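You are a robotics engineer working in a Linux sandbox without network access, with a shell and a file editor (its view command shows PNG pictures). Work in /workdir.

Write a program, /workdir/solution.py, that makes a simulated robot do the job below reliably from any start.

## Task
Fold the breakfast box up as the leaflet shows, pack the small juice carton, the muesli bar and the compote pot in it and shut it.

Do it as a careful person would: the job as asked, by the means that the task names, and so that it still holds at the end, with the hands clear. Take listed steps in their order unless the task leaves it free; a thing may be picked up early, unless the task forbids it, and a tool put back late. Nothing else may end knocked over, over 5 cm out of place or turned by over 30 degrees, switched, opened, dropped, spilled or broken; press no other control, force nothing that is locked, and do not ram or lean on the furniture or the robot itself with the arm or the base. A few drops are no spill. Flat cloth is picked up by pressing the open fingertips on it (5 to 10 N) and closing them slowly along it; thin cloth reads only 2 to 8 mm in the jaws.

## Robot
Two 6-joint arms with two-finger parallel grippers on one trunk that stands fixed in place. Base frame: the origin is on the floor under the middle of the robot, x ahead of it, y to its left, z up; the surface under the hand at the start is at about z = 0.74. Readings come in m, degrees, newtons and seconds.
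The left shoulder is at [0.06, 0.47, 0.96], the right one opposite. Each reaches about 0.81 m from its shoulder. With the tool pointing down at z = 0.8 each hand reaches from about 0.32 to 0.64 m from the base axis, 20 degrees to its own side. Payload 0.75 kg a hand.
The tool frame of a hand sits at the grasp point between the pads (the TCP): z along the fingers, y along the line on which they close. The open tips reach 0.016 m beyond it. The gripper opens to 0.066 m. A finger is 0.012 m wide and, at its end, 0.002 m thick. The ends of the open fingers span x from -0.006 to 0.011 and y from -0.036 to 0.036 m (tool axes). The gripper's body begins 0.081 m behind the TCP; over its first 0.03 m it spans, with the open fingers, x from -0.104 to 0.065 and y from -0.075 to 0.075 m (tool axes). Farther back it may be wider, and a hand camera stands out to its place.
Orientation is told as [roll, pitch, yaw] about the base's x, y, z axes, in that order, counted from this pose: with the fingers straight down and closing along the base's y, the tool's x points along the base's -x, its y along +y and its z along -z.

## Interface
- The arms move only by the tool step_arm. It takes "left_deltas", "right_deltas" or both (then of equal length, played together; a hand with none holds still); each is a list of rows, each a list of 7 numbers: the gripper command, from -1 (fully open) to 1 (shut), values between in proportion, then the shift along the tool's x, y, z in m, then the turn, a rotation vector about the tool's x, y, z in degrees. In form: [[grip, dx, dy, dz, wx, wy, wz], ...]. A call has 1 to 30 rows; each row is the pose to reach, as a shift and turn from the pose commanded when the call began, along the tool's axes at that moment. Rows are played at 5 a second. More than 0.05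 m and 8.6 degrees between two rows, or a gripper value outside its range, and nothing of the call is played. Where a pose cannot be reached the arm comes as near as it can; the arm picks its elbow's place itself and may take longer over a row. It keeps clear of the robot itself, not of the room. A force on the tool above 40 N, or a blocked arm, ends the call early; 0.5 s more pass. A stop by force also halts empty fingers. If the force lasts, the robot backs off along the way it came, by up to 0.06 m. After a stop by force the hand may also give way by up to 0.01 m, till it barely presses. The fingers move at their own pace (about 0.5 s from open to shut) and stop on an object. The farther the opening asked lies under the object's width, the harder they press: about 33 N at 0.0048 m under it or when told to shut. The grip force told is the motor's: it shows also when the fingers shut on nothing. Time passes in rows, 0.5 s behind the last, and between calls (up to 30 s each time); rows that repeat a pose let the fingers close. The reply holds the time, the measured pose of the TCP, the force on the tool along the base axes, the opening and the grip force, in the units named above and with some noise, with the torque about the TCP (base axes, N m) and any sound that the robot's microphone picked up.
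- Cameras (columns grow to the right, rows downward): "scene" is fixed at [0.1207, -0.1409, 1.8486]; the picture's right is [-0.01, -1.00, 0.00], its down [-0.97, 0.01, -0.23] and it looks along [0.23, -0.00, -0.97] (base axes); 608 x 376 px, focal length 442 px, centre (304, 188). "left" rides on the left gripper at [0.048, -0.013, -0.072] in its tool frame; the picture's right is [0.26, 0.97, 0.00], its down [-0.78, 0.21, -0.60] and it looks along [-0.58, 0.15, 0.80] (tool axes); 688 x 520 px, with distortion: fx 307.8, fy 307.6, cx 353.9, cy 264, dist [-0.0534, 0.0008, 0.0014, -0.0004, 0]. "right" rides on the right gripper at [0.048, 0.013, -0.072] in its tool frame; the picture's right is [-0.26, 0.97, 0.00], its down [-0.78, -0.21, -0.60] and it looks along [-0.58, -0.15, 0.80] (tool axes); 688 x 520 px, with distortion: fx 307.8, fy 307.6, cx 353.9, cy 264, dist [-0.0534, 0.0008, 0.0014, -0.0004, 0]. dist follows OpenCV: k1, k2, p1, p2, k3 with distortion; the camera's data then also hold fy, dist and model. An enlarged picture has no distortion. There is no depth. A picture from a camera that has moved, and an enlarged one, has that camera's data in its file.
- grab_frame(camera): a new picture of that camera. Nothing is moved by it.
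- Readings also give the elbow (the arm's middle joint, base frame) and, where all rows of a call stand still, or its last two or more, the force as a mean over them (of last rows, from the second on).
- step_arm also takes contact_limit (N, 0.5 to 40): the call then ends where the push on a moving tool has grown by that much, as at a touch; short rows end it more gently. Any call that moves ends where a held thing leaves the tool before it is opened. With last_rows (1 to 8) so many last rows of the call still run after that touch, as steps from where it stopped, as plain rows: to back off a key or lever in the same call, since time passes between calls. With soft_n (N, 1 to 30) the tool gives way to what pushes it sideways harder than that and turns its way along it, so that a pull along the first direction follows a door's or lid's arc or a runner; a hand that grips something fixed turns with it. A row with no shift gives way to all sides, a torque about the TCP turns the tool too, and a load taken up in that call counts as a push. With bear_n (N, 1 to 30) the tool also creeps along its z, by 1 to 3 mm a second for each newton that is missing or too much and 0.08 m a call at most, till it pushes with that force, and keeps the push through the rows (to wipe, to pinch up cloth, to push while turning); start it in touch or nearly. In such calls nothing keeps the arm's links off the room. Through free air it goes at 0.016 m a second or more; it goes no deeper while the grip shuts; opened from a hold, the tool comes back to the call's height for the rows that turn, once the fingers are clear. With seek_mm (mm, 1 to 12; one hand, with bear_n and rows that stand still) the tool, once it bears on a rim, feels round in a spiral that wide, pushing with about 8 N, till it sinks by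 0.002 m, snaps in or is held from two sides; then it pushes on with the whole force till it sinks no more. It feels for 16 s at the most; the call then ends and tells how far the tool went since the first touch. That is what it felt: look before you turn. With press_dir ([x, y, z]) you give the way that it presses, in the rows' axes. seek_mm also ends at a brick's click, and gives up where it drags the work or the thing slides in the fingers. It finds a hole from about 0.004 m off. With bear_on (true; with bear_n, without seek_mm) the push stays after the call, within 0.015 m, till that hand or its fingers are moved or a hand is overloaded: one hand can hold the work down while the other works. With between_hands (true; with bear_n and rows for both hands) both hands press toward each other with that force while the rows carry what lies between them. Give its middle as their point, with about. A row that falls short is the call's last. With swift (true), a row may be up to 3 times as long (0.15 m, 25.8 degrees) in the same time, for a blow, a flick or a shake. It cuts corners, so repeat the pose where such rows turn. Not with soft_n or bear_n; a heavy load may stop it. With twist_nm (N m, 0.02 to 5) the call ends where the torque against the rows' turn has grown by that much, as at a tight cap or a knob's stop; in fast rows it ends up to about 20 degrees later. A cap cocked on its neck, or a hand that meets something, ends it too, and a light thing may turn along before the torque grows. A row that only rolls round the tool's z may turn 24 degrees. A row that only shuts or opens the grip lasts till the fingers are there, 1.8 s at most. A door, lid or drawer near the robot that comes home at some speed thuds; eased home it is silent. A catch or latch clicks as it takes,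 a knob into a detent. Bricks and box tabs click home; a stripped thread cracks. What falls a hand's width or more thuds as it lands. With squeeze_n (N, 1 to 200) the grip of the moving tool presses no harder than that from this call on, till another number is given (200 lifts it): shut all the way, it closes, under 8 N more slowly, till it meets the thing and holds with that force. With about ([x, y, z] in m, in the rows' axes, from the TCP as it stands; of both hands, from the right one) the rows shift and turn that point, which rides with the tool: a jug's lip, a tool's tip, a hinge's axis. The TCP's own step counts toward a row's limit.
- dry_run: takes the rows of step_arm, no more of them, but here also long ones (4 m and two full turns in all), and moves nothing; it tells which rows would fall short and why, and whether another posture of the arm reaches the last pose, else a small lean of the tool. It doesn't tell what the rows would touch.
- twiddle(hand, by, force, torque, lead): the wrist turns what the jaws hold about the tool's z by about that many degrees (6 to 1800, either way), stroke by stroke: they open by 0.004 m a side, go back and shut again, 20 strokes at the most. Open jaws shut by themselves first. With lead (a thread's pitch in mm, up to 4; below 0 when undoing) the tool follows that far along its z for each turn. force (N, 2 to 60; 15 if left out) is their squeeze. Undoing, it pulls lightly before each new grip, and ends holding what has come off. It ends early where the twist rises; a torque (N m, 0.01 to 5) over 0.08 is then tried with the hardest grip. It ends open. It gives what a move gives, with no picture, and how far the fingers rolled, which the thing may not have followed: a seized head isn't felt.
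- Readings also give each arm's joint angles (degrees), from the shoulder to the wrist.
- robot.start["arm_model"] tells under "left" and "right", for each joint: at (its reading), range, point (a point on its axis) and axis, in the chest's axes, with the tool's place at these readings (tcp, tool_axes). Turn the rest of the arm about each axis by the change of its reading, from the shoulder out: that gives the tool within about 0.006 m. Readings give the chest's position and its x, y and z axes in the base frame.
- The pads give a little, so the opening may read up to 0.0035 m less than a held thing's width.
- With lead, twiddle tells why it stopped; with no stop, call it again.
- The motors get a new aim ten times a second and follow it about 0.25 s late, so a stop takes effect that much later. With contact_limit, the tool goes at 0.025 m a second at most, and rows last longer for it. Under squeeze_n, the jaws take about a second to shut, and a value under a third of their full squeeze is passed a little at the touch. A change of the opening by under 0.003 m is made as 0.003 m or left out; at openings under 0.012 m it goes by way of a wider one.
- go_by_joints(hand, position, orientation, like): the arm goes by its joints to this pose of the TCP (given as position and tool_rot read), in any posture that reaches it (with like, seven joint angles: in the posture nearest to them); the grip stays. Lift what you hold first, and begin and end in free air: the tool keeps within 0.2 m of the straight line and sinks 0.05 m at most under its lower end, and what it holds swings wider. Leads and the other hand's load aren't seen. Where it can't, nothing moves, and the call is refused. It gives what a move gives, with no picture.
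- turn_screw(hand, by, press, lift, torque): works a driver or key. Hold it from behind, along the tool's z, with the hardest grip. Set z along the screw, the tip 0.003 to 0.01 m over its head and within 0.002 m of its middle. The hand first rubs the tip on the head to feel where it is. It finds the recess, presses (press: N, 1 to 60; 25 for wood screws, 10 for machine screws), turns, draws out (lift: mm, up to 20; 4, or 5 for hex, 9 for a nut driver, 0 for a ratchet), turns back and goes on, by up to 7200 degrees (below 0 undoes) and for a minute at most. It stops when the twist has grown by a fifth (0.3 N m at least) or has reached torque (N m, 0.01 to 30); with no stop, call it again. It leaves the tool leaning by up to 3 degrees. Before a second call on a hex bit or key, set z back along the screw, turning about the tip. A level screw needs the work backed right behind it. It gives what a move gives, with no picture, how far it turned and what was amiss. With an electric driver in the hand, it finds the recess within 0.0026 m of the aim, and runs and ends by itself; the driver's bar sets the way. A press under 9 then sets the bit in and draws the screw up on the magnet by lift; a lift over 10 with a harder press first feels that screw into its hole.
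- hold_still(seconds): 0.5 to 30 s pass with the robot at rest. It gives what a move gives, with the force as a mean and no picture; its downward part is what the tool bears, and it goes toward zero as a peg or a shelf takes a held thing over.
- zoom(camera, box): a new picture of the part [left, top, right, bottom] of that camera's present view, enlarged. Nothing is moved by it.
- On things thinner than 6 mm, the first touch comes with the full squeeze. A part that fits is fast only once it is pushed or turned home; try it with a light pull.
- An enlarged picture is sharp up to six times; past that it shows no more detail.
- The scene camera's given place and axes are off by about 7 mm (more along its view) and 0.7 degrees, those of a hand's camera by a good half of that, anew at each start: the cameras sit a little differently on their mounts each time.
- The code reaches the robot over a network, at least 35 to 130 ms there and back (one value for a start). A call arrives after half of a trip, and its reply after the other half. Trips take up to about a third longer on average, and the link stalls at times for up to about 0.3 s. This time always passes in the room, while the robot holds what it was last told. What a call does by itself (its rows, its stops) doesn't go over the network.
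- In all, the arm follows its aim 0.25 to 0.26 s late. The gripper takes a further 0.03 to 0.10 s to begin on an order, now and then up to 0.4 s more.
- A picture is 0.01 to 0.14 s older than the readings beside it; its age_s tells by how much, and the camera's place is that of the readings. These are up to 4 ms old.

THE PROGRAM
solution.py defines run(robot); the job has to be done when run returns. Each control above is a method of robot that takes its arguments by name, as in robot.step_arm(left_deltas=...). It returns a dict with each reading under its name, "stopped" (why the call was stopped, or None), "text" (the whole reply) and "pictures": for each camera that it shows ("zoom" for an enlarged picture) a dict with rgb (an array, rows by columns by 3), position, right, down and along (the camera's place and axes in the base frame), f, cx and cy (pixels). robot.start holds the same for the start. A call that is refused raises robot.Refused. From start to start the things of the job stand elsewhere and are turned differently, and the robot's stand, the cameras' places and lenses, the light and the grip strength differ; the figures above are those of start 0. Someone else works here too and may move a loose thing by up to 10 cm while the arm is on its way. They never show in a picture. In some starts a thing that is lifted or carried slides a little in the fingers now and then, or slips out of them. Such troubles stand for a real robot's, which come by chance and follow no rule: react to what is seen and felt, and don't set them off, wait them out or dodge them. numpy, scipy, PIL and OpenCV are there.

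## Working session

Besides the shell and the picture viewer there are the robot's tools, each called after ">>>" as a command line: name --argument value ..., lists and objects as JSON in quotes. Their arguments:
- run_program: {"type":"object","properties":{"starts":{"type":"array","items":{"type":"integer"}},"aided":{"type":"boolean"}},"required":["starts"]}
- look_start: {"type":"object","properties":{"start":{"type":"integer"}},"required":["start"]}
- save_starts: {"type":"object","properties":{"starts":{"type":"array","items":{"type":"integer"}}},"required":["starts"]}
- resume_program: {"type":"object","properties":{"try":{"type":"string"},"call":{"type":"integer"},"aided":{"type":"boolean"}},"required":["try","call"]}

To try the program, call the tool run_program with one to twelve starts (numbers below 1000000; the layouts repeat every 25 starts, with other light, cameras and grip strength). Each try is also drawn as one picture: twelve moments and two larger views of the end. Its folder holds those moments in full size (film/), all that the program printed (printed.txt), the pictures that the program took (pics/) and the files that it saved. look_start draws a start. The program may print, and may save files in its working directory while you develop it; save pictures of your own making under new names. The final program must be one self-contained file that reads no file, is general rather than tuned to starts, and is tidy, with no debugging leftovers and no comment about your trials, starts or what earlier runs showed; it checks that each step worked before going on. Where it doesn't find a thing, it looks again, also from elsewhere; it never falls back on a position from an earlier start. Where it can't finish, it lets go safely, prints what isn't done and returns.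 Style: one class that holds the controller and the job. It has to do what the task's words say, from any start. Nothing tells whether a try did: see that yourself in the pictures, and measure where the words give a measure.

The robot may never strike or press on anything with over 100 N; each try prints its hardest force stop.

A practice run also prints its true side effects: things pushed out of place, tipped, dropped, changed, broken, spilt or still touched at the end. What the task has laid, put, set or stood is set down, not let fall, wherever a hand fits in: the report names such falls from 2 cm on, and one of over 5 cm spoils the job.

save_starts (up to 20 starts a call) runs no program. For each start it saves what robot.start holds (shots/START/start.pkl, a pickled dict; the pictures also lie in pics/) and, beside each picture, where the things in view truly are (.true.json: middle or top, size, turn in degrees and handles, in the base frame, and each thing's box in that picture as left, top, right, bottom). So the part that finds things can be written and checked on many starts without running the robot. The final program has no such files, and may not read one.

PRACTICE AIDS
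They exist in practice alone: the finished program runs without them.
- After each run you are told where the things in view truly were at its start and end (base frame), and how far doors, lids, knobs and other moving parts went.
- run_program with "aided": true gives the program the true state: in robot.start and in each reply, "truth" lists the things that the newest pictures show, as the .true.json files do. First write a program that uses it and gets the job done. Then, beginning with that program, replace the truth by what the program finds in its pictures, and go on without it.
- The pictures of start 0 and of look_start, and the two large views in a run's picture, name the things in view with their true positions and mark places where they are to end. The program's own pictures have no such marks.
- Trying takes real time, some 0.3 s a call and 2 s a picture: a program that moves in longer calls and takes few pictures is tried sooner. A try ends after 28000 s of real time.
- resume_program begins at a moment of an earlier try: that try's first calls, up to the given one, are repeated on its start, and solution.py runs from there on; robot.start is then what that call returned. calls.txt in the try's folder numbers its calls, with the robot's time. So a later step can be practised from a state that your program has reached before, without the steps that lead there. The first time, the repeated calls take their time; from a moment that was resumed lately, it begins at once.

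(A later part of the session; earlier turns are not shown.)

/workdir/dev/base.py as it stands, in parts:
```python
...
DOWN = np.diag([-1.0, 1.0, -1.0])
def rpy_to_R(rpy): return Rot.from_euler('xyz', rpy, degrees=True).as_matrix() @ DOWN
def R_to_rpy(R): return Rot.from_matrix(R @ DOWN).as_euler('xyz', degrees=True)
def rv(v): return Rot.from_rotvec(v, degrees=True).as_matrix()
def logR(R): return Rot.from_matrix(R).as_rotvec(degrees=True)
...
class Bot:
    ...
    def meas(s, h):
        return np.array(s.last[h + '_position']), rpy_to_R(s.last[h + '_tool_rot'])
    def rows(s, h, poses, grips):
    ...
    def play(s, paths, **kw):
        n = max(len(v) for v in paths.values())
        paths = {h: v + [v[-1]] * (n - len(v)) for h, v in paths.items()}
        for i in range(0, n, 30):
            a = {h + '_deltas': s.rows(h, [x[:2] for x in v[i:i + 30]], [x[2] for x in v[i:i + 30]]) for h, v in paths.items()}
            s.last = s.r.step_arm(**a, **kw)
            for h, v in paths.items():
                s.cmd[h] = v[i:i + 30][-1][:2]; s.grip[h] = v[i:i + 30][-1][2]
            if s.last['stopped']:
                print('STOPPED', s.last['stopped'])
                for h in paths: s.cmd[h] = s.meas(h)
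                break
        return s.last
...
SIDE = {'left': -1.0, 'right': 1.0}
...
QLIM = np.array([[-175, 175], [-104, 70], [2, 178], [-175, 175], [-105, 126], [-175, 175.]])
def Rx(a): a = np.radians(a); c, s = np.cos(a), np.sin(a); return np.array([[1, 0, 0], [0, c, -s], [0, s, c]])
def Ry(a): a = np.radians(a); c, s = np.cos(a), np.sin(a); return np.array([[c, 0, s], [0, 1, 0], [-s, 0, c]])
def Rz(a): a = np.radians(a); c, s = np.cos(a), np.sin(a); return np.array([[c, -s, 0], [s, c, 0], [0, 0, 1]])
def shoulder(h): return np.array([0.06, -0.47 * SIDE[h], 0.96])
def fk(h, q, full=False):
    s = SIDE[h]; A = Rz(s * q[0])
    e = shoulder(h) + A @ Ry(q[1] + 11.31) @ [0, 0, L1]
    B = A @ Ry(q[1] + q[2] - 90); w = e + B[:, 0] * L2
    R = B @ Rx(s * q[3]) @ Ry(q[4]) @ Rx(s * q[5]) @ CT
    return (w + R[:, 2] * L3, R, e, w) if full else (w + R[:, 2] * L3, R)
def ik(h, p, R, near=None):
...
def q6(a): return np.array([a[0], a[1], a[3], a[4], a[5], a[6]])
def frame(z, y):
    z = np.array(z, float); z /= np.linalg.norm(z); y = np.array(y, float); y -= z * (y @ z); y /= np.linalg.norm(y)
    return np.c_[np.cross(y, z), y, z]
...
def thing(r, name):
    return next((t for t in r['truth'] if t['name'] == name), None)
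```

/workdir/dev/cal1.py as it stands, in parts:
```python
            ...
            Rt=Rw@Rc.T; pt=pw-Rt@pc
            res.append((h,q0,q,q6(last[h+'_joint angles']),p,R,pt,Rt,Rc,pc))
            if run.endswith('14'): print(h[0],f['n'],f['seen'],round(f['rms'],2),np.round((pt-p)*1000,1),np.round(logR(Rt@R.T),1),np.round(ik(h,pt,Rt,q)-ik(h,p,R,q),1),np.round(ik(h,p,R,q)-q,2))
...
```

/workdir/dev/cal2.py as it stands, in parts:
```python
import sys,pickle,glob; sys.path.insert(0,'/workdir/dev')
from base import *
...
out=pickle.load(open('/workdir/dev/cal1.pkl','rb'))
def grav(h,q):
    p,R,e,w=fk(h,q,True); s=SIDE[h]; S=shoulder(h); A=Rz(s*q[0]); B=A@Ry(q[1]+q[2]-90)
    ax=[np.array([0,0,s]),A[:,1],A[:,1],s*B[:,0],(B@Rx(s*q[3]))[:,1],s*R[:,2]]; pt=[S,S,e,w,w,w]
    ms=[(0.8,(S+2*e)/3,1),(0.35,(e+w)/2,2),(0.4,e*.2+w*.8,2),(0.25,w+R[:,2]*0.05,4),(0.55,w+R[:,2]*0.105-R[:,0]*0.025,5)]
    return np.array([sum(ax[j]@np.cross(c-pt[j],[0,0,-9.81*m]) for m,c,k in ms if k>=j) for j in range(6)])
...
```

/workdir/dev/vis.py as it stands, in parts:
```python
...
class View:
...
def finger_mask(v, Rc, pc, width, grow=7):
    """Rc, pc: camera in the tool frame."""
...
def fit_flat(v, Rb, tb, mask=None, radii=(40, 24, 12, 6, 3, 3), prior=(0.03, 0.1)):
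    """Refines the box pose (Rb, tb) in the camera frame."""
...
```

```bash
cd /workdir; cat > dev/fr.py <<'E'
import sys,pickle,glob; sys.path.insert(0,'/workdir/dev')
from base import *
src=open('/workdir/dev/cal2.py').read(); exec(src[src.index('def grav'):src.index('for run')])
for f in sorted(glob.glob('/workdir/runs/010*/log.pkl')):
    log=pickle.load(open(f,'rb'))
    for h in ('right','left'):
        D=[r for r in log if r[0]==h]
        m=lambda l,q: ik(h,np.array(l[h+'_position']),rpy_to_R(l[h+'_tool_rot']),q)
        E=np.array([m(r[5],r[4])-r[4] for r in D]); E2=np.array([m(r[6],r[4])-r[4] for r in D]); S=np.array([np.sign(r[4]-r[3]) for r in D]); G=np.array([grav(h,r[4]) for r in D]); N=np.array([r[2] for r in D])
        print(f[-22:],h,len(D),'creep',abs(E2-E).max(0).round(2))
        for j in range(6):
            A=np.c_[np.ones(len(D)),S[:,j]]; x=np.linalg.lstsq(A,E[:,j],rcond=None)[0]
            A2=np.c_[A,G[:,j]-G[:,j].mean(),S[:,j]*(abs(G[:,j])-abs(G[:,j]).mean())]; x2=np.linalg.lstsq(A2,E[:,j],rcond=None)[0]
            print('  ',j,x.round(2),(E[:,j]-A@x).std().round(2),x2[2:].round(2),(E[:,j]-A2@x2).std().round(2),'G',G[:,j].mean().round(1),'by n',[(E[N==n,j]*S[N==n,j]).mean().round(2).item() for n in (1,4,12)])
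E
python3 dev/fr.py
```

```text
ns/010_start10/log.pkl right 82 creep [0.15 0.13 0.2  0.19 0.52 0.22]
   0 [ 0.   -0.09] 0.1 [0. 0.] 0.1 G 0.0 by n [-0.04, -0.12, -0.13]
   1 [ 0.93 -0.77] 0.13 [ 0.06 -0.07] 0.13 G 6.6 by n [-0.46, -1.02, -0.83]
   2 [ 0.43 -0.43] 0.18 [ 0.22 -0.12] 0.17 G 3.3 by n [-0.44, -0.39, -0.38]
   3 [-0.06 -0.17] 0.18 [ 0.6  -0.14] 0.14 G -0.1 by n [-0.18, -0.18, -0.14]
   4 [-0.03 -0.23] 0.17 [ 0.1  -0.41] 0.17 G 0.1 by n [-0.25, -0.24, -0.21]
   5 [ 0.01 -0.14] 0.19 [0.96 0.59] 0.18 G 0.0 by n [-0.17, -0.11, -0.16]
ns/010_start10/log.pkl left 82 creep [0.1  0.17 0.22 0.25 0.2  0.47]
   0 [ 0.02 -0.11] 0.12 [0. 0.] 0.12 G 0.0 by n [-0.07, -0.13, -0.13]
   1 [ 0.91 -0.72] 0.2 [ 0.2  -0.07] 0.13 G 6.2 by n [-0.78, -0.84, -0.67]
   2 [ 0.4 -0.4] 0.18 [-0.11  0.12] 0.17 G 3.2 by n [-0.47, -0.47, -0.3]
   3 [-0.1 -0.2] 0.18 [0.64 0.1 ] 0.17 G -0.1 by n [-0.22, -0.23, -0.13]
   4 [ 0.01 -0.26] 0.21 [ 0.52 -0.34] 0.2 G 0.1 by n [-0.32, -0.24, -0.21]
   5 [ 0.04 -0.14] 0.21 [1.58 0.13] 0.2 G 0.0 by n [-0.12, -0.16, -0.14]
ns/010_start14/log.pkl right 82 creep [0.23 0.2  0.23 0.38 0.23 0.43]
   0 [ 0.01 -0.15] 0.13 [0. 0.] 0.13 G 0.0 by n [-0.06, -0.2, -0.2]
   1 [ 0.95 -0.74] 0.14 [ 0.18 -0.04] 0.12 G 6.6 by n [-0.43, -0.98, -0.8]
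   2 [ 0.39 -0.41] 0.18 [0.04 0.04] 0.18 G 3.3 by n [-0.47, -0.38, -0.32]
   3 [-0.09 -0.21] 0.18 [ 0.67 -0.36] 0.13 G -0.1 by n [-0.23, -0.2, -0.2]
   4 [ 0.   -0.25] 0.2 [ 0.24 -0.62] 0.2 G 0.1 by n [-0.27, -0.22, -0.26]
   5 [ 0.04 -0.18] 0.2 [2.09 0.51] 0.19 G 0.0 by n [-0.22, -0.14, -0.2]
ns/010_start14/log.pkl left 82 creep [0.11 0.27 0.21 0.42 0.27 0.33]
   0 [ 0.01 -0.09] 0.12 [0. 0.] 0.12 G 0.0 by n [-0.03, -0.12, -0.13]
   1 [ 0.94 -0.68] 0.18 [ 0.17 -0.07] 0.12 G 6.2 by n [-0.73, -0.82, -0.63]
   2 [ 0.36 -0.45] 0.15 [-0.02  0.03] 0.15 G 3.2 by n [-0.46, -0.52, -0.4]
   3 [-0.1  -0.18] 0.19 [ 0.32 -0.18] 0.18 G -0.1 by n [-0.23, -0.17, -0.13]
   4 [ 0.04 -0.2 ] 0.17 [0.57 0.43] 0.16 G 0.1 by n [-0.26, -0.16, -0.19]
   5 [ 0.05 -0.19] 0.21 [-0.44  0.48] 0.21 G 0.0 by n [-0.2, -0.18, -0.17]
```

```bash
cd /workdir; cat > dev/fr2.py <<'E'
import sys,pickle,glob; sys.path.insert(0,'/workdir/dev')
from base import *
def jac(h,q):
    p,R,e,w=fk(h,q,True); s=SIDE[h]; S=shoulder(h); A=Rz(s*q[0]); B=A@Ry(q[1]+q[2]-90)
    ax=[np.array([0,0,s]),A[:,1],A[:,1],s*B[:,0],(B@Rx(s*q[3]))[:,1],s*R[:,2]]; pt=[S,S,e,w,w,w]
    return np.array([np.r_[np.cross(a,p-c),a] for a,c in zip(ax,pt)]).T
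for f in sorted(glob.glob('/workdir/runs/010*/log.pkl'))[:1]:
    log=pickle.load(open(f,'rb'))
    for h in ('right','left'):
        D=[r for r in log if r[0]==h]
        m=lambda l,q: ik(h,np.array(l[h+'_position']),rpy_to_R(l[h+'_tool_rot']),q)
        E=np.array([m(r[5],r[4])-r[4] for r in D]); S=np.array([np.sign(r[4]-r[3]) for r in D]); K=np.array([r[1] for r in D]); N=np.array([r[2] for r in D])
        TQ=np.array([jac(h,r[4]).T@np.r_[r[5][h+'_wrist_force'],r[5][h+'_torque']] for r in D])
        for j in range(6):
            A=np.c_[np.eye(6)[K],S[:,j]]; x=np.linalg.lstsq(A,E[:,j],rcond=None)[0]
            A2=np.c_[np.eye(6)[K],E[:,j]]; x2=np.linalg.lstsq(A2,TQ[:,j],rcond=None)[0]
            print('  ',j,x.round(2),(E[:,j]-A@x).std().round(2),'| tq',x2.round(2),(TQ[:,j]-A2@x2).std().round(2))
        if h=='right':
            for r,e,s,t in list(zip(D,E,S,TQ))[:12]: print(r[2],(r[4]-r[3]).round(1),e.round(2),t.round(2))
E
python3 dev/fr2.py
```

```text
   0 [-0.01  0.02  0.03 -0.   -0.02  0.01 -0.09] 0.1 | tq [-0.01  0.03  0.03  0.01 -0.06  0.05  0.92] 0.59
   1 [ 0.93  0.94  0.9   0.99  0.9   0.93 -0.77] 0.13 | tq [-0.64 -0.64 -0.66 -0.54 -0.53 -0.75  1.19] 1.01
   2 [ 0.5   0.38  0.4   0.46  0.33  0.5  -0.43] 0.17 | tq [-2.53 -1.87 -1.97 -2.25 -1.66 -2.46  4.98] 1.15
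   3 [-0.    0.05 -0.04 -0.22 -0.18  0.07 -0.17] 0.14 | tq [ 0.01 -0.01  0.04  0.03  0.02 -0.01  0.38] 0.28
   4 [-0.02  0.05 -0.05 -0.09  0.01 -0.11 -0.23] 0.17 | tq [-0.36 -0.2  -0.19 -0.16 -0.26 -0.25  0.79] 1.65
   5 [-0.05 -0.01  0.04  0.04  0.08 -0.02 -0.14] 0.18 | tq [-0.01 -0.   -0.   -0.01 -0.01 -0.01  0.04] 0.05
1 [-1.5  1.9 -2.1  2.2  2.5  2.4] [ 0.12  0.13  1.   -0.18 -0.32 -0.3 ] [ 0.08  0.7   3.29 -0.18  1.79 -0.06]
4 [ 1.7 -2.2  2.4 -2.1 -2.2 -2. ] [-0.13  1.46  0.12  0.16  0.09  0.05] [-0.45  0.07 -3.91 -0.01 -2.52  0.06]
12 [-1.3 -2.2  2.2 -2.3 -2.2  2.5] [ 0.11  1.8   0.02  0.2   0.18 -0.23] [ 0.37  0.36 -3.61  0.2  -2.44 -0.  ]
1 [-1.8  2.2 -2.1  1.8  2.1 -2.1] [-0.03  0.02  1.15  0.06 -0.53 -0.08] [ 0.45  0.83  3.45  0.08  1.82 -0.05]
4 [ 1.8  2.5 -2.4 -1.8 -2.6  2.3] [-0.16  0.29  0.9   0.22  0.31 -0.24] [-0.2   0.46  3.52 -0.02  2.42 -0.02]
12 [ 1.6 -2.   1.9  1.8  2.5 -2.3] [-0.13  1.73  0.14 -0.06 -0.1   0.15] [-0.01  1.06 -2.18  0.09 -2.23  0.04]
4 [ 1.8  1.8 -2.4 -2.4 -2.5  2. ] [-0.13  0.07  0.99  0.08  0.29 -0.16] [ 0.13  0.64  3.49  0.14  2.37 -0.  ]
12 [-1.8 -2.1  2.3  2.4  2.  -1.8] [ 0.13  1.71  0.16 -0.03 -0.48  0.21] [ 0.35  0.6  -3.35  0.1  -2.78 -0.01]
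1 [-1.3 -2.3 -2.2 -2.  -2.2 -2.1] [0.18 1.79 0.73 0.17 0.55 0.37] [-0.34  2.65  1.61 -0.02  0.18  0.03]
4 [1.3 2.  2.1 1.9 2.4 1.9] [-0.01  0.26  0.   -0.41 -0.15 -0.19] [-0.14 -1.67 -1.45 -0.13 -0.5  -0.02]
12 [-1.4  2.6 -1.9 -2.1 -2.2  2.4] [ 0.12  0.19  0.9  -0.03  0.25 -0.25] [-0.01  0.8   3.55  0.07  2.35  0.01]
1 [-1.5 -2.3  2.2  2.   2.2 -2.4] [ 0.02  1.87 -0.1  -0.1  -0.19  0.13] [-0.01  0.35 -3.26 -0.07 -2.66 -0.01]
   0 [ 0.01  0.05  0.06  0.04 -0.02 -0.03 -0.11] 0.12 | tq [-0.02 -0.11 -0.1  -0.13 -0.21 -0.07  0.5 ] 0.47
   1 [ 0.86  0.99  1.01  0.99  0.6   0.99 -0.73] 0.13 | tq [-0.83 -1.18 -1.26 -1.23 -0.62 -1.03  1.76] 0.96
   2 [ 0.52  0.39  0.37  0.39  0.42  0.34 -0.4 ] 0.17 | tq [-2.05 -1.63 -1.75 -1.96 -1.92 -1.43  4.49] 1.19
   3 [-0.09 -0.09 -0.07 -0.15 -0.22  0.02 -0.2 ] 0.17 | tq [-0.05 -0.03 -0.   -0.02 -0.02 -0.06  0.22] 0.27
   4 [ 0.02 -0.01  0.07 -0.09 -0.01  0.11 -0.26] 0.2 | tq [ 0.06 -0.12 -0.36 -0.33 -0.28 -0.15  0.9 ] 1.31
   5 [ 0.05  0.05  0.08  0.02  0.13 -0.08 -0.14] 0.2 | tq [ 0.01 -0.    0.   -0.02 -0.03 -0.02  0.  ] 0.07
```

```bash
cd /workdir; python3 - <<'E'
import sys,pickle; sys.path.insert(0,'/workdir/dev')
from base import *
def ray(s,u,v):
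    c=pickle.load(open(f'/workdir/shots/{s}/start.pkl','rb'))['pictures']['scene']
    d=c['along']+c['right']*(u-c['cx'])/c['f']+c['down']*(v-c['cy'])/c['f']; return c['position'],d/np.linalg.norm(d)
def tri(obs):
    A=np.zeros((3,3)); b=np.zeros(3)
    for o in obs:
        p,d=ray(*o); M=np.eye(3)-np.outer(d,d); A+=M; b+=M@p
    return np.linalg.solve(A,b)
def onz(s,u,v,z):
    p,d=ray(s,u,v); return p+d*(z-p[2])/d[2]
print('right front corner',tri([(0,503,267),(7,276,321),(9,444,80),(2,411,87)]))
print('left front corner',tri([(10,205,65),(14,163,77),(19,122,124),(6,66,91)]))
print('plate bottom',tri([(0,503,267),(7,276,334)]))
for s,pts in {3:[(380,300),(360,372)],9:[(420,100),(300,360)],18:[(133,85),(186,370)],4:[(400,215),(350,372)],10:[(218,160),(238,372)],11:[(388,150)],22:[(385,170)],2:[(388,110)]}.items():
    print(s,[onz(s,u,v,0.74)[:2] for u,v in pts])
E
```

```text
right front corner [ 0.1711 -0.5987  0.8321]
left front corner [0.1721 0.5597 0.8653]
plate bottom [ 0.1751 -0.6093  0.7959]
3 [array([0.2049, 0.1154]), array([0.2253, 0.3171])]
9 [array([ 0.2115, -0.5957]), array([0.2184, 0.2988])]
18 [array([0.2101, 0.6793]), array([ 0.1774, -0.241 ])]
4 [array([0.2326, 0.0232]), array([0.1708, 0.4256])]
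10 [array([0.1714, 0.2827]), array([ 0.1615, -0.3224])]
11 [array([ 0.1962, -0.2429])]
22 [array([ 0.2158, -0.2679])]
2 [array([ 0.2325, -0.5463])]
```

```bash
cd /workdir
cat > dev/ctl.py <<'E'
import pickle, os
from vis import *
from scipy.optimize import least_squares
HANDS = ('left', 'right')
LAG = np.array([0.12, 0.73, 0.42, 0.19, 0.24, 0.16])
TIP = np.array([0.003, 0.0, 0.016])
def sag(h, q):
    p, R, e, w = fk(h, q, True); S = shoulder(h); u = Rz(SIDE[h] * q[0])[:, 0]
    ms = [(0.8, (S + 2 * e) / 3), (0.35, (e + w) / 2), (0.4, 0.2 * e + 0.8 * w), (0.8, w + 0.088 * R[:, 2] - 0.017 * R[:, 0])]
    return np.array([0, 1.42 * sum(m * (c - S) @ u for m, c in ms), 1.2 * sum(m * (c - e) @ u for m, c in ms[1:]), 0, 0, 0])
def grip_for(w): return float(np.clip(1 - 2 * w / 0.066, -1, 1))

class Ctl:
    def __init__(s, robot):
        s.r = robot; s.last = robot.start; s.calls = 0
        s.off = {h: np.zeros(6) for h in HANDS}; s.mount = {}; s.shots = []
        s.cmd = {}; s.goal = {}; s.dirn = {h: np.zeros(6) for h in HANDS}; s.grip = {h: -1.0 for h in HANDS}
        s.truth = {}
        for h in HANDS:
            if h + '_position' not in s.last: continue
            q = s.q_read(h); s.cmd[h] = fk(h, q - sag(h, q) * 0.5); s.goal[h] = q
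            if h in robot.start.get('pictures', {}):
                p, R = fk(h, q); v = View(robot.start['pictures'][h]); s.mount[h] = (R.T @ (v.pos - p), R.T @ v.R)
        s.mount0 = dict(s.mount)
    def call(s, name, **kw):
        r = getattr(s.r, name)(**kw); s.calls += 1
        if 'left_position' in r: s.last = r
        for t in r.get('truth', []): s.truth[t['name']] = t
        return r
    def save(s, tag):
        d = {k: v for k, v in s.__dict__.items() if k not in ('r', 'shots')}; d['last'] = {k: v for k, v in s.last.items() if k != 'pictures'}
        pickle.dump(d, open(f'{tag}.ck', 'wb')); print('CHECKPOINT', tag, 'call', s.calls)
    def load(s, path):
        import glob
        s.__dict__.update(pickle.load(open(glob.glob(f'/workdir/runs/{path}.ck')[0], 'rb')))
    def q_read(s, h):
        q = q6(s.last[h + '_joint angles']); r = ik(h, np.array(s.last[h + '_position']), rpy_to_R(s.last[h + '_tool_rot']), q)
        return q if r is None or np.abs(r - q).max() > 0.5 else r
    def pose(s, h):
        q = s.q_read(h); p, R = fk(h, q + s.off[h]); return p + R @ TIP, R
    def aim(s, h):
        p, R = fk(h, s.goal[h] + s.off[h]); return p + R @ TIP, R
    def force(s, h): return np.array(s.last[h + '_wrist_force'])
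    def solve(s, h, tip, R, near):
        q = ik(h, tip - R @ TIP, R, near + s.off[h])
        if q is None: raise RuntimeError(f'{h} out of reach {tip}')
        q = q - s.off[h]
        if (q < QLIM[:, 0]).any() or (q > QLIM[:, 1]).any(): raise RuntimeError(f'{h} joint limit {q}')
        return q
    def line(s, h, tip, R=None, g=None, step=0.03, ang=7.0, n=None, start=None):
        p0, R0 = start[:2] if start else s.aim(h)
        tip = np.array(tip, float); R = R0 if R is None else R; w = logR(R0.T @ R)
        n = n or max(1, int(np.ceil(max(np.linalg.norm(tip - p0) / step, np.linalg.norm(w) / ang))))
        g = (start[2] if start else s.grip[h]) if g is None else g
        return [(p0 + (tip - p0) * k / n, R0 @ rv(w * k / n), g) for k in range(1, n + 1)]
    def via(s, h, pts, **kw):
        path = []
        for w in pts: path += s.line(h, *w, start=path[-1] if path else None, **kw)
        return path
    def play(s, paths, **kw):
        n = max(len(v) for v in paths.values()); plan = {}
        for h, v in paths.items():
            q, d, out = s.goal[h], s.dirn[h], []; qm = s.q_read(h)
            for k, (tip, R, g) in enumerate(v + [v[-1]] * (n - len(v))):
                q1 = s.solve(h, tip, R, q); dq = q1 - (q if k or np.abs(qm - q).max() > 1.5 else qm)
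                d = np.clip(np.where(dq * d < 0, 0, d) + dq / (0.5 * LAG + 0.05), -1, 1)
                q = q1; out.append((fk(h, q - sag(h, q) + LAG * d), g, q, d))
            plan[h] = out
        # rows that are too long are halved
        k = 0
        while k < n:
            far = False
            for h, v in plan.items():
                a = v[k - 1][0] if k else s.cmd[h]; b = v[k][0]
                far |= np.linalg.norm(a[0] - b[0]) > 0.048 or np.linalg.norm(logR(a[1].T @ b[1])) > 8.4
            if far:
                for h, v in plan.items():
                    a = v[k - 1][0] if k else s.cmd[h]; b = v[k][0]
                    v.insert(k, (((a[0] + b[0]) / 2, a[1] @ rv(logR(a[1].T @ b[1]) / 2)),) + v[k][1:])
                n += 1
            else: k += 1
        for i in range(0, n, 30):
            a = {}
            for h, v in plan.items():
                p0, R0 = s.cmd[h]
                a[h + '_deltas'] = [[float(g)] + ((p - p0) @ R0).tolist() + logR(R0.T @ R).tolist() for (p, R), g, _, _ in v[i:i + 30]]
            r = s.call('step_arm', **a, **kw); why = r['stopped']
            for h, v in plan.items():
                v = v[i:i + 30]
                if not why: s.cmd[h], s.grip[h], s.goal[h], s.dirn[h] = v[-1]; continue
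                q = s.q_read(h); p, R = fk(h, q)
                row = min(int(why.split('row ')[1].split()[0].strip(':,')), len(v)) - 1 if 'row ' in why else len(v) - 1
                if 'on the row' in why:
                    pts = [s.cmd[h]] + [x[0] for x in v[:row + 1]]; best = None
                    for A, B in list(zip(pts[:-1], pts[1:]))[-1:]:
                        e = B[0] - A[0]; t = np.clip((p - A[0]) @ e / max(e @ e, 1e-12), 0, 1)
                        s.cmd[h] = (A[0] + t * e, A[1] @ rv(logR(A[1].T @ B[1]) * t))
                else: s.cmd[h] = (p, R)
                s.grip[h] = v[row][1]; s.goal[h] = q; s.dirn[h] = np.zeros(6)
            if why:
                if 'as much as was asked' not in why: print('STOPPED', why)
                return why
            if 'short' in r['text']: print('SHORT', [l for l in r['text'].split('\n') if 'short' in l])
    def move(s, h, tip, R=None, g=None, step=0.03, ang=7.0, hold=0, **kw):
        path = s.line(h, tip, R, g, step, ang); return s.play({h: path + [path[-1]] * hold}, **kw)
    def sync(s, h):
        """Makes the commanded pose known."""
        p, R = s.cmd[h]; rpy = np.round(R_to_rpy(R), 3)
        s.call('go_by_joints', hand=h, position=p.tolist(), orientation=rpy.tolist(), like=s.last[h + '_joint angles']); s.cmd[h] = (p, rpy_to_R(rpy))
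    def report(s, h, tag=''):
        p, R = s.pose(h); pc, Rc = s.aim(h)
        print(tag, h[0], 'tipB', np.round(s.toB(p), 1), 'err', np.round((p - pc) @ s.B * 1000, 1), 'rot', np.round(logR(R @ Rc.T), 1), 'F', np.round(s.force(h) @ s.B), 'w', s.last[h + '_width'])
    def W(s, x, y, z): return s.C + s.B @ np.array([x, y, z]) / 1000
    def toB(s, p): return (p - s.C) @ s.B * 1000
    def cam_pose(s, h, q, off=None, mount=None):
        p, R = fk(h, q + (s.off[h] if off is None else off)); pc, Rc = mount or s.mount[h]
        return p + R @ pc, R @ Rc
    def look(s, h):
        v = View(s.call('grab_frame', camera=h)['pictures'][h])
        if h != 'scene':
            v.q = s.q_read(h); v.hand = h; v.pos, v.R = s.cam_pose(h, v.q)
            v.mask = finger_mask(v, s.mount[h][1], s.mount[h][0], s.last[h + '_width'], grow=14)
        return v
    def calib_shot(s, h):
        v = s.look(h); best = None
        for radii in ((12, 6, 3, 3), (40, 24, 12, 6, 3, 3), (70, 40, 24, 12, 6, 3, 3)):
            f = fit_flat(v, v.R.T @ s.B, v.R.T @ (s.C - v.pos), v.mask, radii)
            if f and (best is None or f['n'] > best['n']): best = f
            if f and f['n'] > 0.85 * f['seen']: break
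        f = best
        if f and f['n'] > 60 and f['n'] > 0.65 * f['seen']: s.shots.append((h, v.q, f)); s.calib_fit()
        else: print('bad shot', h, f and (f['n'], f['seen']))
    def calib_fit(s, verbose=False):
        def parts(x):
            off = {h: x[12 * i:12 * i + 6] for i, h in enumerate(HANDS)}
            mount = {h: (s.mount0[h][0] + x[12 * i + 6:12 * i + 9] / 1000, rv(x[12 * i + 9:12 * i + 12]) @ s.mount0[h][1]) for i, h in enumerate(HANDS)}
            return off, mount, np.array([x[24], x[25], 740]) / 1000, Rz(x[26])
        Ls = [np.linalg.cholesky(np.linalg.inv(np.linalg.inv(f['H']) + np.diag([0.0004 ** 2] * 3 + [0.0015 ** 2] * 3))).T for _, _, f in s.shots]
        def resid(x):
            off, mount, C, B = parts(x); o = []
            for (h, q, f), L in zip(s.shots, Ls):
                pc, Rc = s.cam_pose(h, q, off[h], mount[h]); Rb, tb = Rc.T @ B, Rc.T @ (C - pc); D = Rb @ f['R'].T
                o.append(L @ np.r_[D @ (f['c0'] - f['t']) + tb - f['c0'], np.radians(logR(D))])
            return np.r_[np.ravel(o), x[:24] / np.tile([1.2, 0.8, 0.8, 3, 1.5, 3, 4, 4, 4, 0.35, 0.35, 0.35], 2), (x[24:] - s.guess) / [15, 15, 2]]
        if not hasattr(s, 'x'): s.guess = np.r_[s.C[:2] * 1000, np.degrees(np.arctan2(s.B[1, 0], s.B[0, 0]))]; s.x = np.r_[np.zeros(24), s.guess]
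        r = least_squares(resid, s.x, loss='soft_l1', f_scale=2); s.x = r.x; s.off, s.mount, s.C, s.B = parts(r.x)
        if verbose: print('calib', r.x.round(1), 'res', np.abs(r.fun[:-27]).reshape(-1, 6).max(1).round(1))
    def calibrate(s):
        park = {'left': [0.33, 0.36, 0.98], 'right': [0.33, -0.42, 0.98]}
        s.play({h: s.line(h, park[h], DOWN) for h in HANDS})
        for h in HANDS: s.sync(h)
        for h in HANDS:
            sd = SIDE[h]
            for x, y, z, roll, pitch, yaw in [(0.38, 0.14, 0.89, 10, 0, 0), (0.36, 0.16, 0.85, 40, -10, -20), (0.33, 0.08, 0.85, 25, -15, 30), (0.36, 0.10, 0.86, 5, 5, 90), (0.40, 0.02, 0.85, 40, -15, 70), (0.42, 0.1, 0.84, 20, 10, 0)]:
                s.move(h, [x, s.C[1] - sd * y, z], Rx(sd * roll) @ Ry(pitch) @ Rz(sd * yaw) @ DOWN, hold=1); s.calib_shot(h)
            s.move(h, park[h], DOWN)
        s.calib_fit(True)
    def ang(s):
        return {n[14:].replace('left ', 'L').replace('right ', 'R'): round(t['now']) for n, t in s.truth.items() if 'now' in t and abs(t['now']) > 0.5}
    def peek(s, tag, cams=('scene',)):
        s.truth = {}
        for c in cams: s.call('grab_frame', camera=c)
        t = s.truth.get('breakfast box')
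        print(tag, s.ang(), t and (np.round(s.toB(np.array(t['centre']))).tolist(), t['yaw'], t['tilt']))
E
cat > solution.py <<'E'
import sys; sys.path.insert(0,'/workdir/dev')
from ctl import *
def run(robot):
    s=Ctl(robot)
    t=thing(robot.start,'breakfast box'); s.C=np.array(t['centre']); s.C[2]=0.74; s.B=Rz(t['yaw'])
    s.calibrate(); s.save('cal')
    B,W=s.B,s.W
    RL=frame(B@[0.4,0,-1],B@[-1,0,0])
    s.move('left',W(-20,0,60),RL,g=1); s.report('left')
    s.move('left',W(-20,0,10),step=0.015); s.report('left')
    for z in (5,2,0,-2,-5): s.move('left',W(-20,0,z)); s.report('left',z)
    s.save('hold')
    a=np.radians(35)
    RR=frame(B@[-np.cos(a),0,-np.sin(a)],[0,0,1]); o=RR[:,1]*0.033
    s.move('right',W(240,0,100)+o,RR); s.report('right')
    s.move('right',W(240,0,12)+o,RR,step=0.015); s.report('right')
    for x,z in ((236,4),(233,1),(230,0),(227,0),(224,0),(220,0),(215,0),(205,1)):
        s.move('right',W(x,0,z)+o); s.report('right',np.round(s.toB(s.pose('right')[0]-o),1)); s.peek(x,('right',))
E
```

```text
(no output)
```

>>> run_program --starts '[14]' --aided true

```text
start 14: the program ran to its end; ended at 67 s after 54 calls; force stops 1, the hardest at 40 N; side effects: takeaway right inner is still touched; picture: runs/011_start14/film.png
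truly, at the start (base frame, m): breakfast box middle [0.292, 0.058, 0.741], turned -88.0 degrees; small juice carton middle [0.486, -0.257, 0.756], turned 114.0 degrees; breakfast box inside top [0.296, 0.058, 0.742], turned -88.0 degrees; muesli bar middle [0.459, 0.269, 0.749], turned 77.0 degrees; compote pot middle [0.666, -0.156, 0.757], turned 39.0 degrees; breakfast box right outer wall middle [0.297, -0.077, 0.741], turned to 0.0 degrees (shut 90.0, open 0.0); breakfast box right wall top middle [0.298, -0.108, 0.741], turned to 0.0 degrees (shut 90.0, open 0.0); breakfast box left outer wall middle [0.288, 0.193, 0.741], turned to 0.0 degrees (shut 90.0, open 0.0); breakfast box right inner wall middle [0.299, -0.139, 0.741], turned to 0.0 degrees (shut 90.0, open 0.0); breakfast box right front ear middle [0.211, -0.074, 0.741], turned to -0.0 degrees (shut 90.0, open 0.0); breakfast box left back ear middle [0.374, 0.19, 0.741], turned to 0.0 degrees (shut 90.0, open 0.0); breakfast box left wall top middle [0.287, 0.224, 0.741], turned to 0.0 degrees (shut 90.0, open 0.0); breakfast box left inner wall middle [0.286, 0.255, 0.741], turned to 0.0 degrees (shut 90.0, open 0.0); breakfast box right back ear middle [0.383, -0.069, 0.741], turned to 0.0 degrees (shut 90.0, open 0.0); breakfast box left front ear middle [0.202, 0.184, 0.741], turned to -0.0 degrees (shut 90.0, open 0.0); breakfast box back wall middle [0.38, 0.061, 0.741], turned to -0.0 degrees (shut 90.0, open 0.0)
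truly, at the end (base frame, m): breakfast box middle [0.3, 0.073, 0.741], turned -90.0 degrees; small juice carton middle [0.486, -0.257, 0.756], turned 114.0 degrees; breakfast box inside top [0.304, 0.073, 0.742], turned -90.0 degrees; muesli bar middle [0.46, 0.274, 0.749], turned 79.0 degrees; compote pot middle [0.666, -0.156, 0.757], turned 39.0 degrees; breakfast box right inner wall middle [0.3, -0.124, 0.741], turned to -0.0 degrees (shut 90.0, open 0.0); breakfast box right wall top middle [0.3, -0.094, 0.741], turned to 0.0 degrees (shut 90.0, open 0.0); breakfast box front wall middle [0.213, 0.072, 0.741], turned to 0.0 degrees (shut 90.0, open 0.0); breakfast box right outer wall middle [0.3, -0.062, 0.741], turned to -0.0 degrees (shut 90.0, open 0.0); breakfast box back wall middle [0.387, 0.073, 0.741], turned to -0.0 degrees (shut 90.0, open 0.0); breakfast box right back ear middle [0.386, -0.056, 0.741], turned to 0.0 degrees (shut 90.0, open 0.0); breakfast box left outer wall middle [0.299, 0.208, 0.741], turned to 0.0 degrees (shut 90.0, open 0.0); breakfast box right front ear middle [0.214, -0.057, 0.741], turned to 0.0 degrees (shut 90.0, open 0.0); breakfast box left front ear middle [0.213, 0.202, 0.741], turned to 0.0 degrees (shut 90.0, open 0.0); breakfast box left back ear middle [0.385, 0.202, 0.741], turned to 0.0 degrees (shut 90.0, open 0.0); breakfast box left wall top middle [0.299, 0.239, 0.741], turned to -0.0 degrees (shut 90.0, open 0.0)
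truly, parts that move: breakfast box right outer wall turns from 90 (shut) to 0 (open) degrees: 0 at the start, 0 to 0 on the way, -0 at the end; breakfast box right wall top turns from 90 (shut) to 0 (open) degrees: 0 at the start, 0 to 0 on the way, 0 at the end; breakfast box left outer wall turns from 90 (shut) to 0 (open) degrees: 0 at the start, 0 to 0 on the way, 0 at the end; breakfast box right inner wall turns from 90 (shut) to 0 (open) degrees: 0 at the start, 0 to 0 on the way, -0 at the end; breakfast box right front ear turns from 90 (shut) to 0 (open) degrees: -0 at the start, -0 to -0 on the way, 0 at the end; breakfast box left back ear turns from 90 (shut) to 0 (open) degrees: 0 at the start, 0 to 0 on the way, 0 at the end; breakfast box left wall top turns from 90 (shut) to 0 (open) degrees: 0 at the start, 0 to 0 on the way, -0 at the end; breakfast box left inner wall turns from 90 (shut) to 0 (open) degrees: 0 at the start, 0 to 0 on the way, -0 at the end
calib [ -1.8  -0.3   0.1   4.5   0.5   1.9  -1.4  -2.1   3.4   0.4  -0.   -0.   -0.2  -0.5   0.4   1.6  -0.7   2.5   2.1  -4.5  -9.3  -0.4  -0.3   0.1 292.7  57.6 -87.9] res [2.2 2.1 1.5 3.  1.3 1.5 2.3 1.5 2.1 3.3 1.7 2.4]
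CHECKPOINT cal call 29
 l tipB [-21.2  -1.1  59.9] err [-1.2 -1.1 -0.1] rot [ 0.2  0.2 -0. ] F [-8. -5.  3.] w 0.0
 l tipB [-21.   -0.1   9.8] err [-1.  -0.1 -0.2] rot [0.3 0.1 0.3] F [-3. -3.  5.] w 0.0
5 l tipB [-21.6  -0.5   4. ] err [-1.6 -0.5 -1. ] rot [0.5 0.3 0.4] F [-6. -4.  5.] w 0.0
2 l tipB [-20.3   0.2   2.8] err [-0.3  0.2  0.8] rot [ 0.1 -0.   0.3] F [-4. -3.  7.] w 0.0
0 l tipB [-20.1   0.3   2.6] err [-0.1  0.3  2.6] rot [ 0.1 -0.   0.3] F [-6. -3.  8.] w 0.0
-2 l tipB [-19.7   0.6   2.4] err [0.3 0.6 4.4] rot [-0.1 -0.2  0.3] F [-10.  -4.  13.] w 0.0
-5 l tipB [-16.7   2.8   2.2] err [3.3 2.8 7.2] rot [-0.8 -0.6  0.4] F [-9. -4. 16.] w 0.0
CHECKPOINT hold call 36
 r tipB [222.1  -0.4 126. ] err [ 1.  -0.4 -1.1] rot [-0.7  0.   0.2] F [-1.  1.  4.] w 0.0659
 r tipB [221.2   0.   39.3] err [0.2 0.  0.2] rot [-0.4  0.   0.1] F [ 2. -5.  6.] w 0.0659
[236.3  -0.3   4. ] r tipB [217.4  -0.3  31. ] err [ 0.3 -0.3 -0. ] rot [-0.5  0.  -0.1] F [ 3. -5.  7.] w 0.0659
236 {} ([5.0, 2.0, 1.0], -88.0, 0)
[236.4   0.7   2.7] r tipB [217.5   0.7  29.7] err [3.4 0.7 1.7] rot [-0.3  0.3 -0.4] F [11. -8. 15.] w 0.0654
233 {} ([5.0, 2.0, 1.0], -88.0, 0)
[236.4   1.2   2.5] r tipB [217.5   1.2  29.5] err [6.4 1.2 2.5] rot [-0.1  1.  -1. ] F [ 18. -13.  24.] w 0.065
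230 {} ([5.0, 2.0, 1.0], -88.0, 0)
[236.5   1.7   2.4] r tipB [217.6   1.7  29.5] err [9.5 1.7 2.4] rot [ 0.1  1.5 -1.4] F [ 23. -15.  26.] w 0.0648
227 {} ([5.0, 2.0, 1.0], -88.0, 0)
STOPPED stopped in row 1 (right hand): the force on the tool passed its limit at 40 N (the readings are from after the stop); the commanded pose is now the measured one
[235.8   2.    3.2] r tipB [216.9   2.   30.2] err [0. 0. 0.] rot [0. 0. 0.] F [2. 1. 4.] w 0.0655
224 {} ([5.0, 2.0, 1.0], -88.0, 0)
[220.4   2.9   4. ] r tipB [201.5   2.9  31. ] err [0.4 2.9 4. ] rot [ 0.1 -0.6  0. ] F [ 3. -5.  6.] w 0.0659
220 {} ([-5.0, 4.0, 1.0], -89.0, 0)
[215.3   3.1   4.8] r tipB [196.3   3.1  31.9] err [0.3 3.1 4.8] rot [ 0.4 -0.9  0.1] F [ 5. -4.  7.] w 0.0659
215 {} ([-9.0, 5.0, 1.0], -89.0, 0)
[204.6   2.8   5. ] r tipB [185.7   2.8  32. ] err [-0.4  2.8  4. ] rot [ 0.3 -0.8  0.2] F [ 5. -5.  7.] w 0.0659
205 {} ([-15.0, 8.0, 1.0], -90.0, 0)
```

```bash
cd /workdir; cat >> dev/base.py <<'E'
def jac(h, q, tip=np.zeros(3)):
    p, R, e, w = fk(h, q, True); s = SIDE[h]; S = shoulder(h); A = Rz(s * q[0]); B = A @ Ry(q[1] + q[2] - 90); p = p + R @ tip
    ax = [np.array([0, 0, s]), A[:, 1], A[:, 1], s * B[:, 0], (B @ Rx(s * q[3]))[:, 1], s * R[:, 2]]
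    return np.array([np.r_[np.cross(a, p - c), a] for a, c in zip(ax, [S, S, e, w, w, w])]).T
E
cat > dev/fr3.py <<'E'
import sys,pickle,glob; sys.path.insert(0,'/workdir/dev')
from ctl import *
for f in sorted(glob.glob('/workdir/runs/010*/log.pkl')):
    log=pickle.load(open(f,'rb'))
    for h in ('right','left'):
        D=[r for r in log if r[0]==h]
        m=lambda l,q: ik(h,np.array(l[h+'_position']),rpy_to_R(l[h+'_tool_rot']),q)
        A=[];b=[];b2=[]
        for r in D:
            q=m(r[6],r[4]); e=q-r[4]-sag(h,q); J=jac(h,q); Ji=np.linalg.inv(J.T); S=np.sign(r[4]-r[3])
            A.append(np.c_[Ji[:3]*np.radians(e), Ji[:3]*-S, Ji[:3,1:3]]); b.append(r[6][h+'_wrist_force'])
        A=np.vstack(A); b=np.ravel(b)
        for nm,cols in (('K',[0,1,2,3,4,12,13]),('fric',[6,7,8,9,10,12,13]),('both',[0,1,2,3,4,6,7,8,9,10,12,13])):
            x=np.linalg.lstsq(A[:,cols],b,rcond=None)[0]; print(h,nm,x.round(2),(b-A[:,cols]@x).std().round(2),b.std().round(2))
E
python3 dev/fr3.py
```

```text
right K [ 30.02 134.86 141.19 -25.31 -13.     0.68   0.03] 1.82 5.32
right fric [0.05 1.95 1.22 0.12 0.26 0.64 0.16] 0.79 5.32
right both [ 20.52   3.86   1.86  18.81 -17.73   0.02   1.9    1.2    0.08   0.32   0.66   0.18] 0.78 5.32
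left K [ 43.33 149.18 144.34   6.38   3.74   0.69   0.18] 1.95 5.01
left fric [ 0.11  2.02  1.17 -0.01  0.24  0.63  0.14] 1.06 5.01
left both [ 8.36 46.19 -5.46 12.76 28.83  0.08  1.45  1.23 -0.05  0.11  0.68  0.18] 1.02 5.01
right K [ 16.86 154.5  142.21 -22.49 -32.6    0.7    0.2 ] 1.91 5.43
right fric [0.05 2.01 1.23 0.08 0.2  0.7  0.19] 0.7 5.43
right both [ 3.64  7.32 -1.66 -0.65 -0.7   0.04  1.92  1.24  0.09  0.2   0.7   0.19] 0.7 5.43
left K [  4.46 140.34 142.97 -25.45   3.07   0.51   0.23] 1.71 4.77
left fric [ 0.07  1.82  1.24 -0.    0.18  0.57  0.14] 0.9 4.77
left both [-30.89  32.02  -2.32 -12.4   -2.24   0.12   1.45   1.25   0.02   0.19   0.55   0.13] 0.88 4.77
```

```bash
cd /workdir; cat > solution.py <<'E'
import sys; sys.path.insert(0,'/workdir/dev')
from ctl import *
def run(robot):
    s=Ctl(robot); s.load('011*/cal'); log=[]; rng=np.random.default_rng(0)
    h='right'
    for p,R in (([0.33,-0.25,0.74],DOWN),([0.33,-0.22,0.74],Rx(35)@DOWN),([0.33,-0.22,0.74],Rx(-20)@Ry(-20)@DOWN)):
        p=np.array(p)
        s.move(h,p+[0,0,0.06],R,g=1); s.move(h,p+[0,0,0.005],step=0.015)
        for k in range(14):
            d=np.r_[rng.uniform(-0.005,0.005,2)*(k>1),-0.003 if k==0 else rng.uniform(-0.012,-0.006)]
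            s.move(h,p+d,hold=1); q=s.q_read(h); log.append((ik(h,*s.cmd[h],q),q,s.force(h),np.array(s.last[h+'_torque'])))
            if k<4: s.report(h)
        s.move(h,p+[0,0,0.06])
    pickle.dump(log,open('log.pkl','wb'))
E
cat > dev/fr4.py <<'E'
import sys,pickle,glob; sys.path.insert(0,'/workdir/dev')
from ctl import *
log=pickle.load(open(sorted(glob.glob('/workdir/runs/012*/log.pkl'))[-1],'rb')); h='right'
A=[];b=[];TQ=[];E=[]
for qc,q,F,Tq in log:
    e=q-qc-sag(h,q); J=jac(h,q); Ji=np.linalg.inv(J.T)
    A.append(np.c_[Ji[:3]*np.radians(e),Ji[:3,1:3]]); b.append(F); TQ.append(J.T@np.r_[F,Tq]); E.append(np.radians(e))
A=np.vstack(A); b=np.ravel(b); cols=[0,1,2,3,4,6,7]
x=np.linalg.lstsq(A[:,cols],b,rcond=None)[0]; print(x.round(2),(b-A[:,cols]@x).std().round(2),b.std())
TQ=np.array(TQ);E=np.array(E)
for j in range(6):
    k=np.polyfit(E[:,j],TQ[:,j],1); print(j,k.round(2),(TQ[:,j]-np.polyval(k,E[:,j])).std().round(2),TQ[:,j].std().round(2),np.degrees(E[:,j].std()).round(2))
E
```

```text
(no output)
```

>>> resume_program --try "011_start14" --call 29 --aided true

```text
start 14: the program ran to its end; ended at 106 s after 51 calls; force stops 16, the hardest at 55 N; side effects: none; picture: runs/012_start14/film.png
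truly, at the start (base frame, m): breakfast box middle [0.292, 0.058, 0.741], turned -88.0 degrees; small juice carton middle [0.486, -0.257, 0.756], turned 114.0 degrees; breakfast box inside top [0.296, 0.058, 0.742], turned -88.0 degrees; muesli bar middle [0.459, 0.269, 0.749], turned 77.0 degrees; compote pot middle [0.666, -0.156, 0.757], turned 39.0 degrees; breakfast box right outer wall middle [0.297, -0.077, 0.741], turned to 0.0 degrees (shut 90.0, open 0.0); breakfast box right wall top middle [0.298, -0.108, 0.741], turned to 0.0 degrees (shut 90.0, open 0.0); breakfast box left outer wall middle [0.288, 0.193, 0.741], turned to 0.0 degrees (shut 90.0, open 0.0); breakfast box right inner wall middle [0.299, -0.139, 0.741], turned to 0.0 degrees (shut 90.0, open 0.0); breakfast box right front ear middle [0.211, -0.074, 0.741], turned to -0.0 degrees (shut 90.0, open 0.0); breakfast box left back ear middle [0.374, 0.19, 0.741], turned to 0.0 degrees (shut 90.0, open 0.0); breakfast box left wall top middle [0.287, 0.224, 0.741], turned to 0.0 degrees (shut 90.0, open 0.0); breakfast box left inner wall middle [0.286, 0.255, 0.741], turned to 0.0 degrees (shut 90.0, open 0.0); breakfast box right back ear middle [0.383, -0.069, 0.741], turned to 0.0 degrees (shut 90.0, open 0.0); breakfast box left front ear middle [0.202, 0.184, 0.741], turned to -0.0 degrees (shut 90.0, open 0.0); breakfast box back wall middle [0.38, 0.061, 0.741], turned to -0.0 degrees (shut 90.0, open 0.0)
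truly, at the end (base frame, m): breakfast box middle [0.292, 0.058, 0.741], turned -88.0 degrees; small juice carton middle [0.486, -0.257, 0.756], turned 114.0 degrees; breakfast box inside top [0.296, 0.058, 0.742], turned -88.0 degrees; muesli bar middle [0.459, 0.269, 0.749], turned 77.0 degrees; compote pot middle [0.666, -0.156, 0.757], turned 39.0 degrees; breakfast box right inner wall middle [0.299, -0.139, 0.741], turned to 0.0 degrees (shut 90.0, open 0.0); breakfast box right wall top middle [0.298, -0.108, 0.741], turned to 0.0 degrees (shut 90.0, open 0.0); breakfast box right outer wall middle [0.297, -0.077, 0.741], turned to 0.0 degrees (shut 90.0, open 0.0); breakfast box right back ear middle [0.383, -0.069, 0.741], turned to 0.0 degrees (shut 90.0, open 0.0); breakfast box right front ear middle [0.211, -0.074, 0.741], turned to -0.0 degrees (shut 90.0, open 0.0); breakfast box right lid wing middle [0.472, -0.056, 0.741], turned to 0.0 degrees (shut 90.0, open 0.0); breakfast box left inner wall middle [0.286, 0.255, 0.741], turned to 0.0 degrees (shut 90.0, open 0.0); breakfast box back wall middle [0.38, 0.061, 0.741], turned to -0.0 degrees (shut 90.0, open 0.0); breakfast box left wall top middle [0.287, 0.224, 0.741], turned to 0.0 degrees (shut 90.0, open 0.0); breakfast box front wall middle [0.205, 0.055, 0.741], turned to 0.0 degrees (shut 90.0, open 0.0); breakfast box left outer wall middle [0.288, 0.193, 0.741], turned to 0.0 degrees (shut 90.0, open 0.0)
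truly, parts that move: breakfast box right outer wall turns from 90 (shut) to 0 (open) degrees: 0 at the start, 0 to 0 on the way, 0 at the end; breakfast box right wall top turns from 90 (shut) to 0 (open) degrees: 0 at the start, 0 to 0 on the way, 0 at the end; breakfast box left outer wall turns from 90 (shut) to 0 (open) degrees: 0 at the start, 0 to 0 on the way, 0 at the end; breakfast box right inner wall turns from 90 (shut) to 0 (open) degrees: 0 at the start, 0 to 0 on the way, 0 at the end; breakfast box right front ear turns from 90 (shut) to 0 (open) degrees: -0 at the start, -0 to -0 on the way, -0 at the end; breakfast box left back ear turns from 90 (shut) to 0 (open) degrees: 0 at the start, 0 to 0 on the way, 0 at the end; breakfast box left wall top turns from 90 (shut) to 0 (open) degrees: 0 at the start, 0 to 0 on the way, 0 at the end; breakfast box left inner wall turns from 90 (shut) to 0 (open) degrees: 0 at the start, 0 to 0 on the way, 0 at the end
l passed its limit at 42 N (the readings are from after the stop); the commanded pose is now the measured one
STOPPED stopped in row 2 (right hand): the force on the tool passed its limit at 40 N (the readings are from after the stop); the commanded pose is now the measured one
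 r tipB [277.1  31.2   2.7] err [-1.7  4.   5.7] rot [ 0.3 -0.6 -0.2] F [ 8. -9. 15.] w 0.0
 r tipB [277.4  31.3   2.4] err [-1.4  4.1  9. ] rot [ 1.  -1.4  0. ] F [10. -9. 27.] w 0.0
STOPPED stopped in row 2 (right hand): the force on the tool passed its limit at 48 N (the readings are from after the stop); the commanded pose is now the measured one
 r tipB [277.3  31.1   2.6] err [0. 0. 0.] rot [0. 0. 0.] F [0. 0. 1.] w 0.0
STOPPED stopped in row 2 (right hand): the force on the tool passed its limit at 48 N (the readings are from after the stop); the commanded pose is now the measured one
 r tipB [277.1  31.3   2.7] err [0. 0. 0.] rot [0. 0. 0.] F [ 1. -0.  1.] w 0.0
STOPPED stopped in row 2 (right hand): the force on the tool passed its limit at 40 N (the readings are from after the stop); the commanded pose is now the measured one
STOPPED stopped in row 2 (right hand): the force on the tool passed its limit at 48 N (the readings are from after the stop); the commanded pose is now the measured one
STOPPED stopped in row 2 (right hand): the force on the tool passed its limit at 55 N (the readings are from after the stop); the commanded pose is now the measured one
STOPPED stopped in row 2 (right hand): the force on the tool passed its limit at 42 N (the readings are from after the stop); the commanded pose is now the measured one
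STOPPED stopped in row 2 (right hand): the force on the tool passed its limit at 44 N (the readings are from after the stop); the commanded pose is now the measured one
 r tipB [277.   30.5   3.8] err [-1.8  3.3  6.8] rot [ 0.4 -0.8  0.1] F [ 9. -7. 15.] w 0.0
 r tipB [276.6  30.7   3.6] err [-2.2  3.5 11.3] rot [ 0.2 -0.9  0.2] F [ 13. -11.  25.] w 0.0
 r tipB [276.7  30.6   3.7] err [-6.1 -0.7 11.3] rot [ 0.2 -0.9  0.7] F [-4. -6. 17.] w 0.0
STOPPED stopped in row 2 (right hand): the force on the tool passed its limit at 40 N (the readings are from after the stop); the commanded pose is now the measured one
 r tipB [276.9  30.2   3.9] err [0. 0. 0.] rot [0. 0. 0.] F [-4. -0.  5.] w 0.0
STOPPED stopped in row 2 (right hand): the force on the tool passed its limit at 40 N (the readings are from after the stop); the commanded pose is now the measured one
```

```bash
cd /workdir; python3 dev/fr4.py; ls runs
```

```text
[ 85.96 226.43 163.71   2.06  88.06   2.01   0.07] 2.81 11.676624516130634
0 [86.03  0.02] 0.55 0.87 0.45
1 [173.93   0.94] 1.13 2.66 0.79
2 [305.01   0.58] 0.93 2.41 0.42
3 [31.39  0.04] 0.35 0.41 0.38
4 [138.94  -0.  ] 1.13 1.85 0.6
5 [5.33 0.01] 0.06 0.08 0.47
003_start0
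004_start0
005_start23
006_start23
007_start0
008_start14
009_start14
009_start4
010_start10
010_start14
011_start14
012_start14
```

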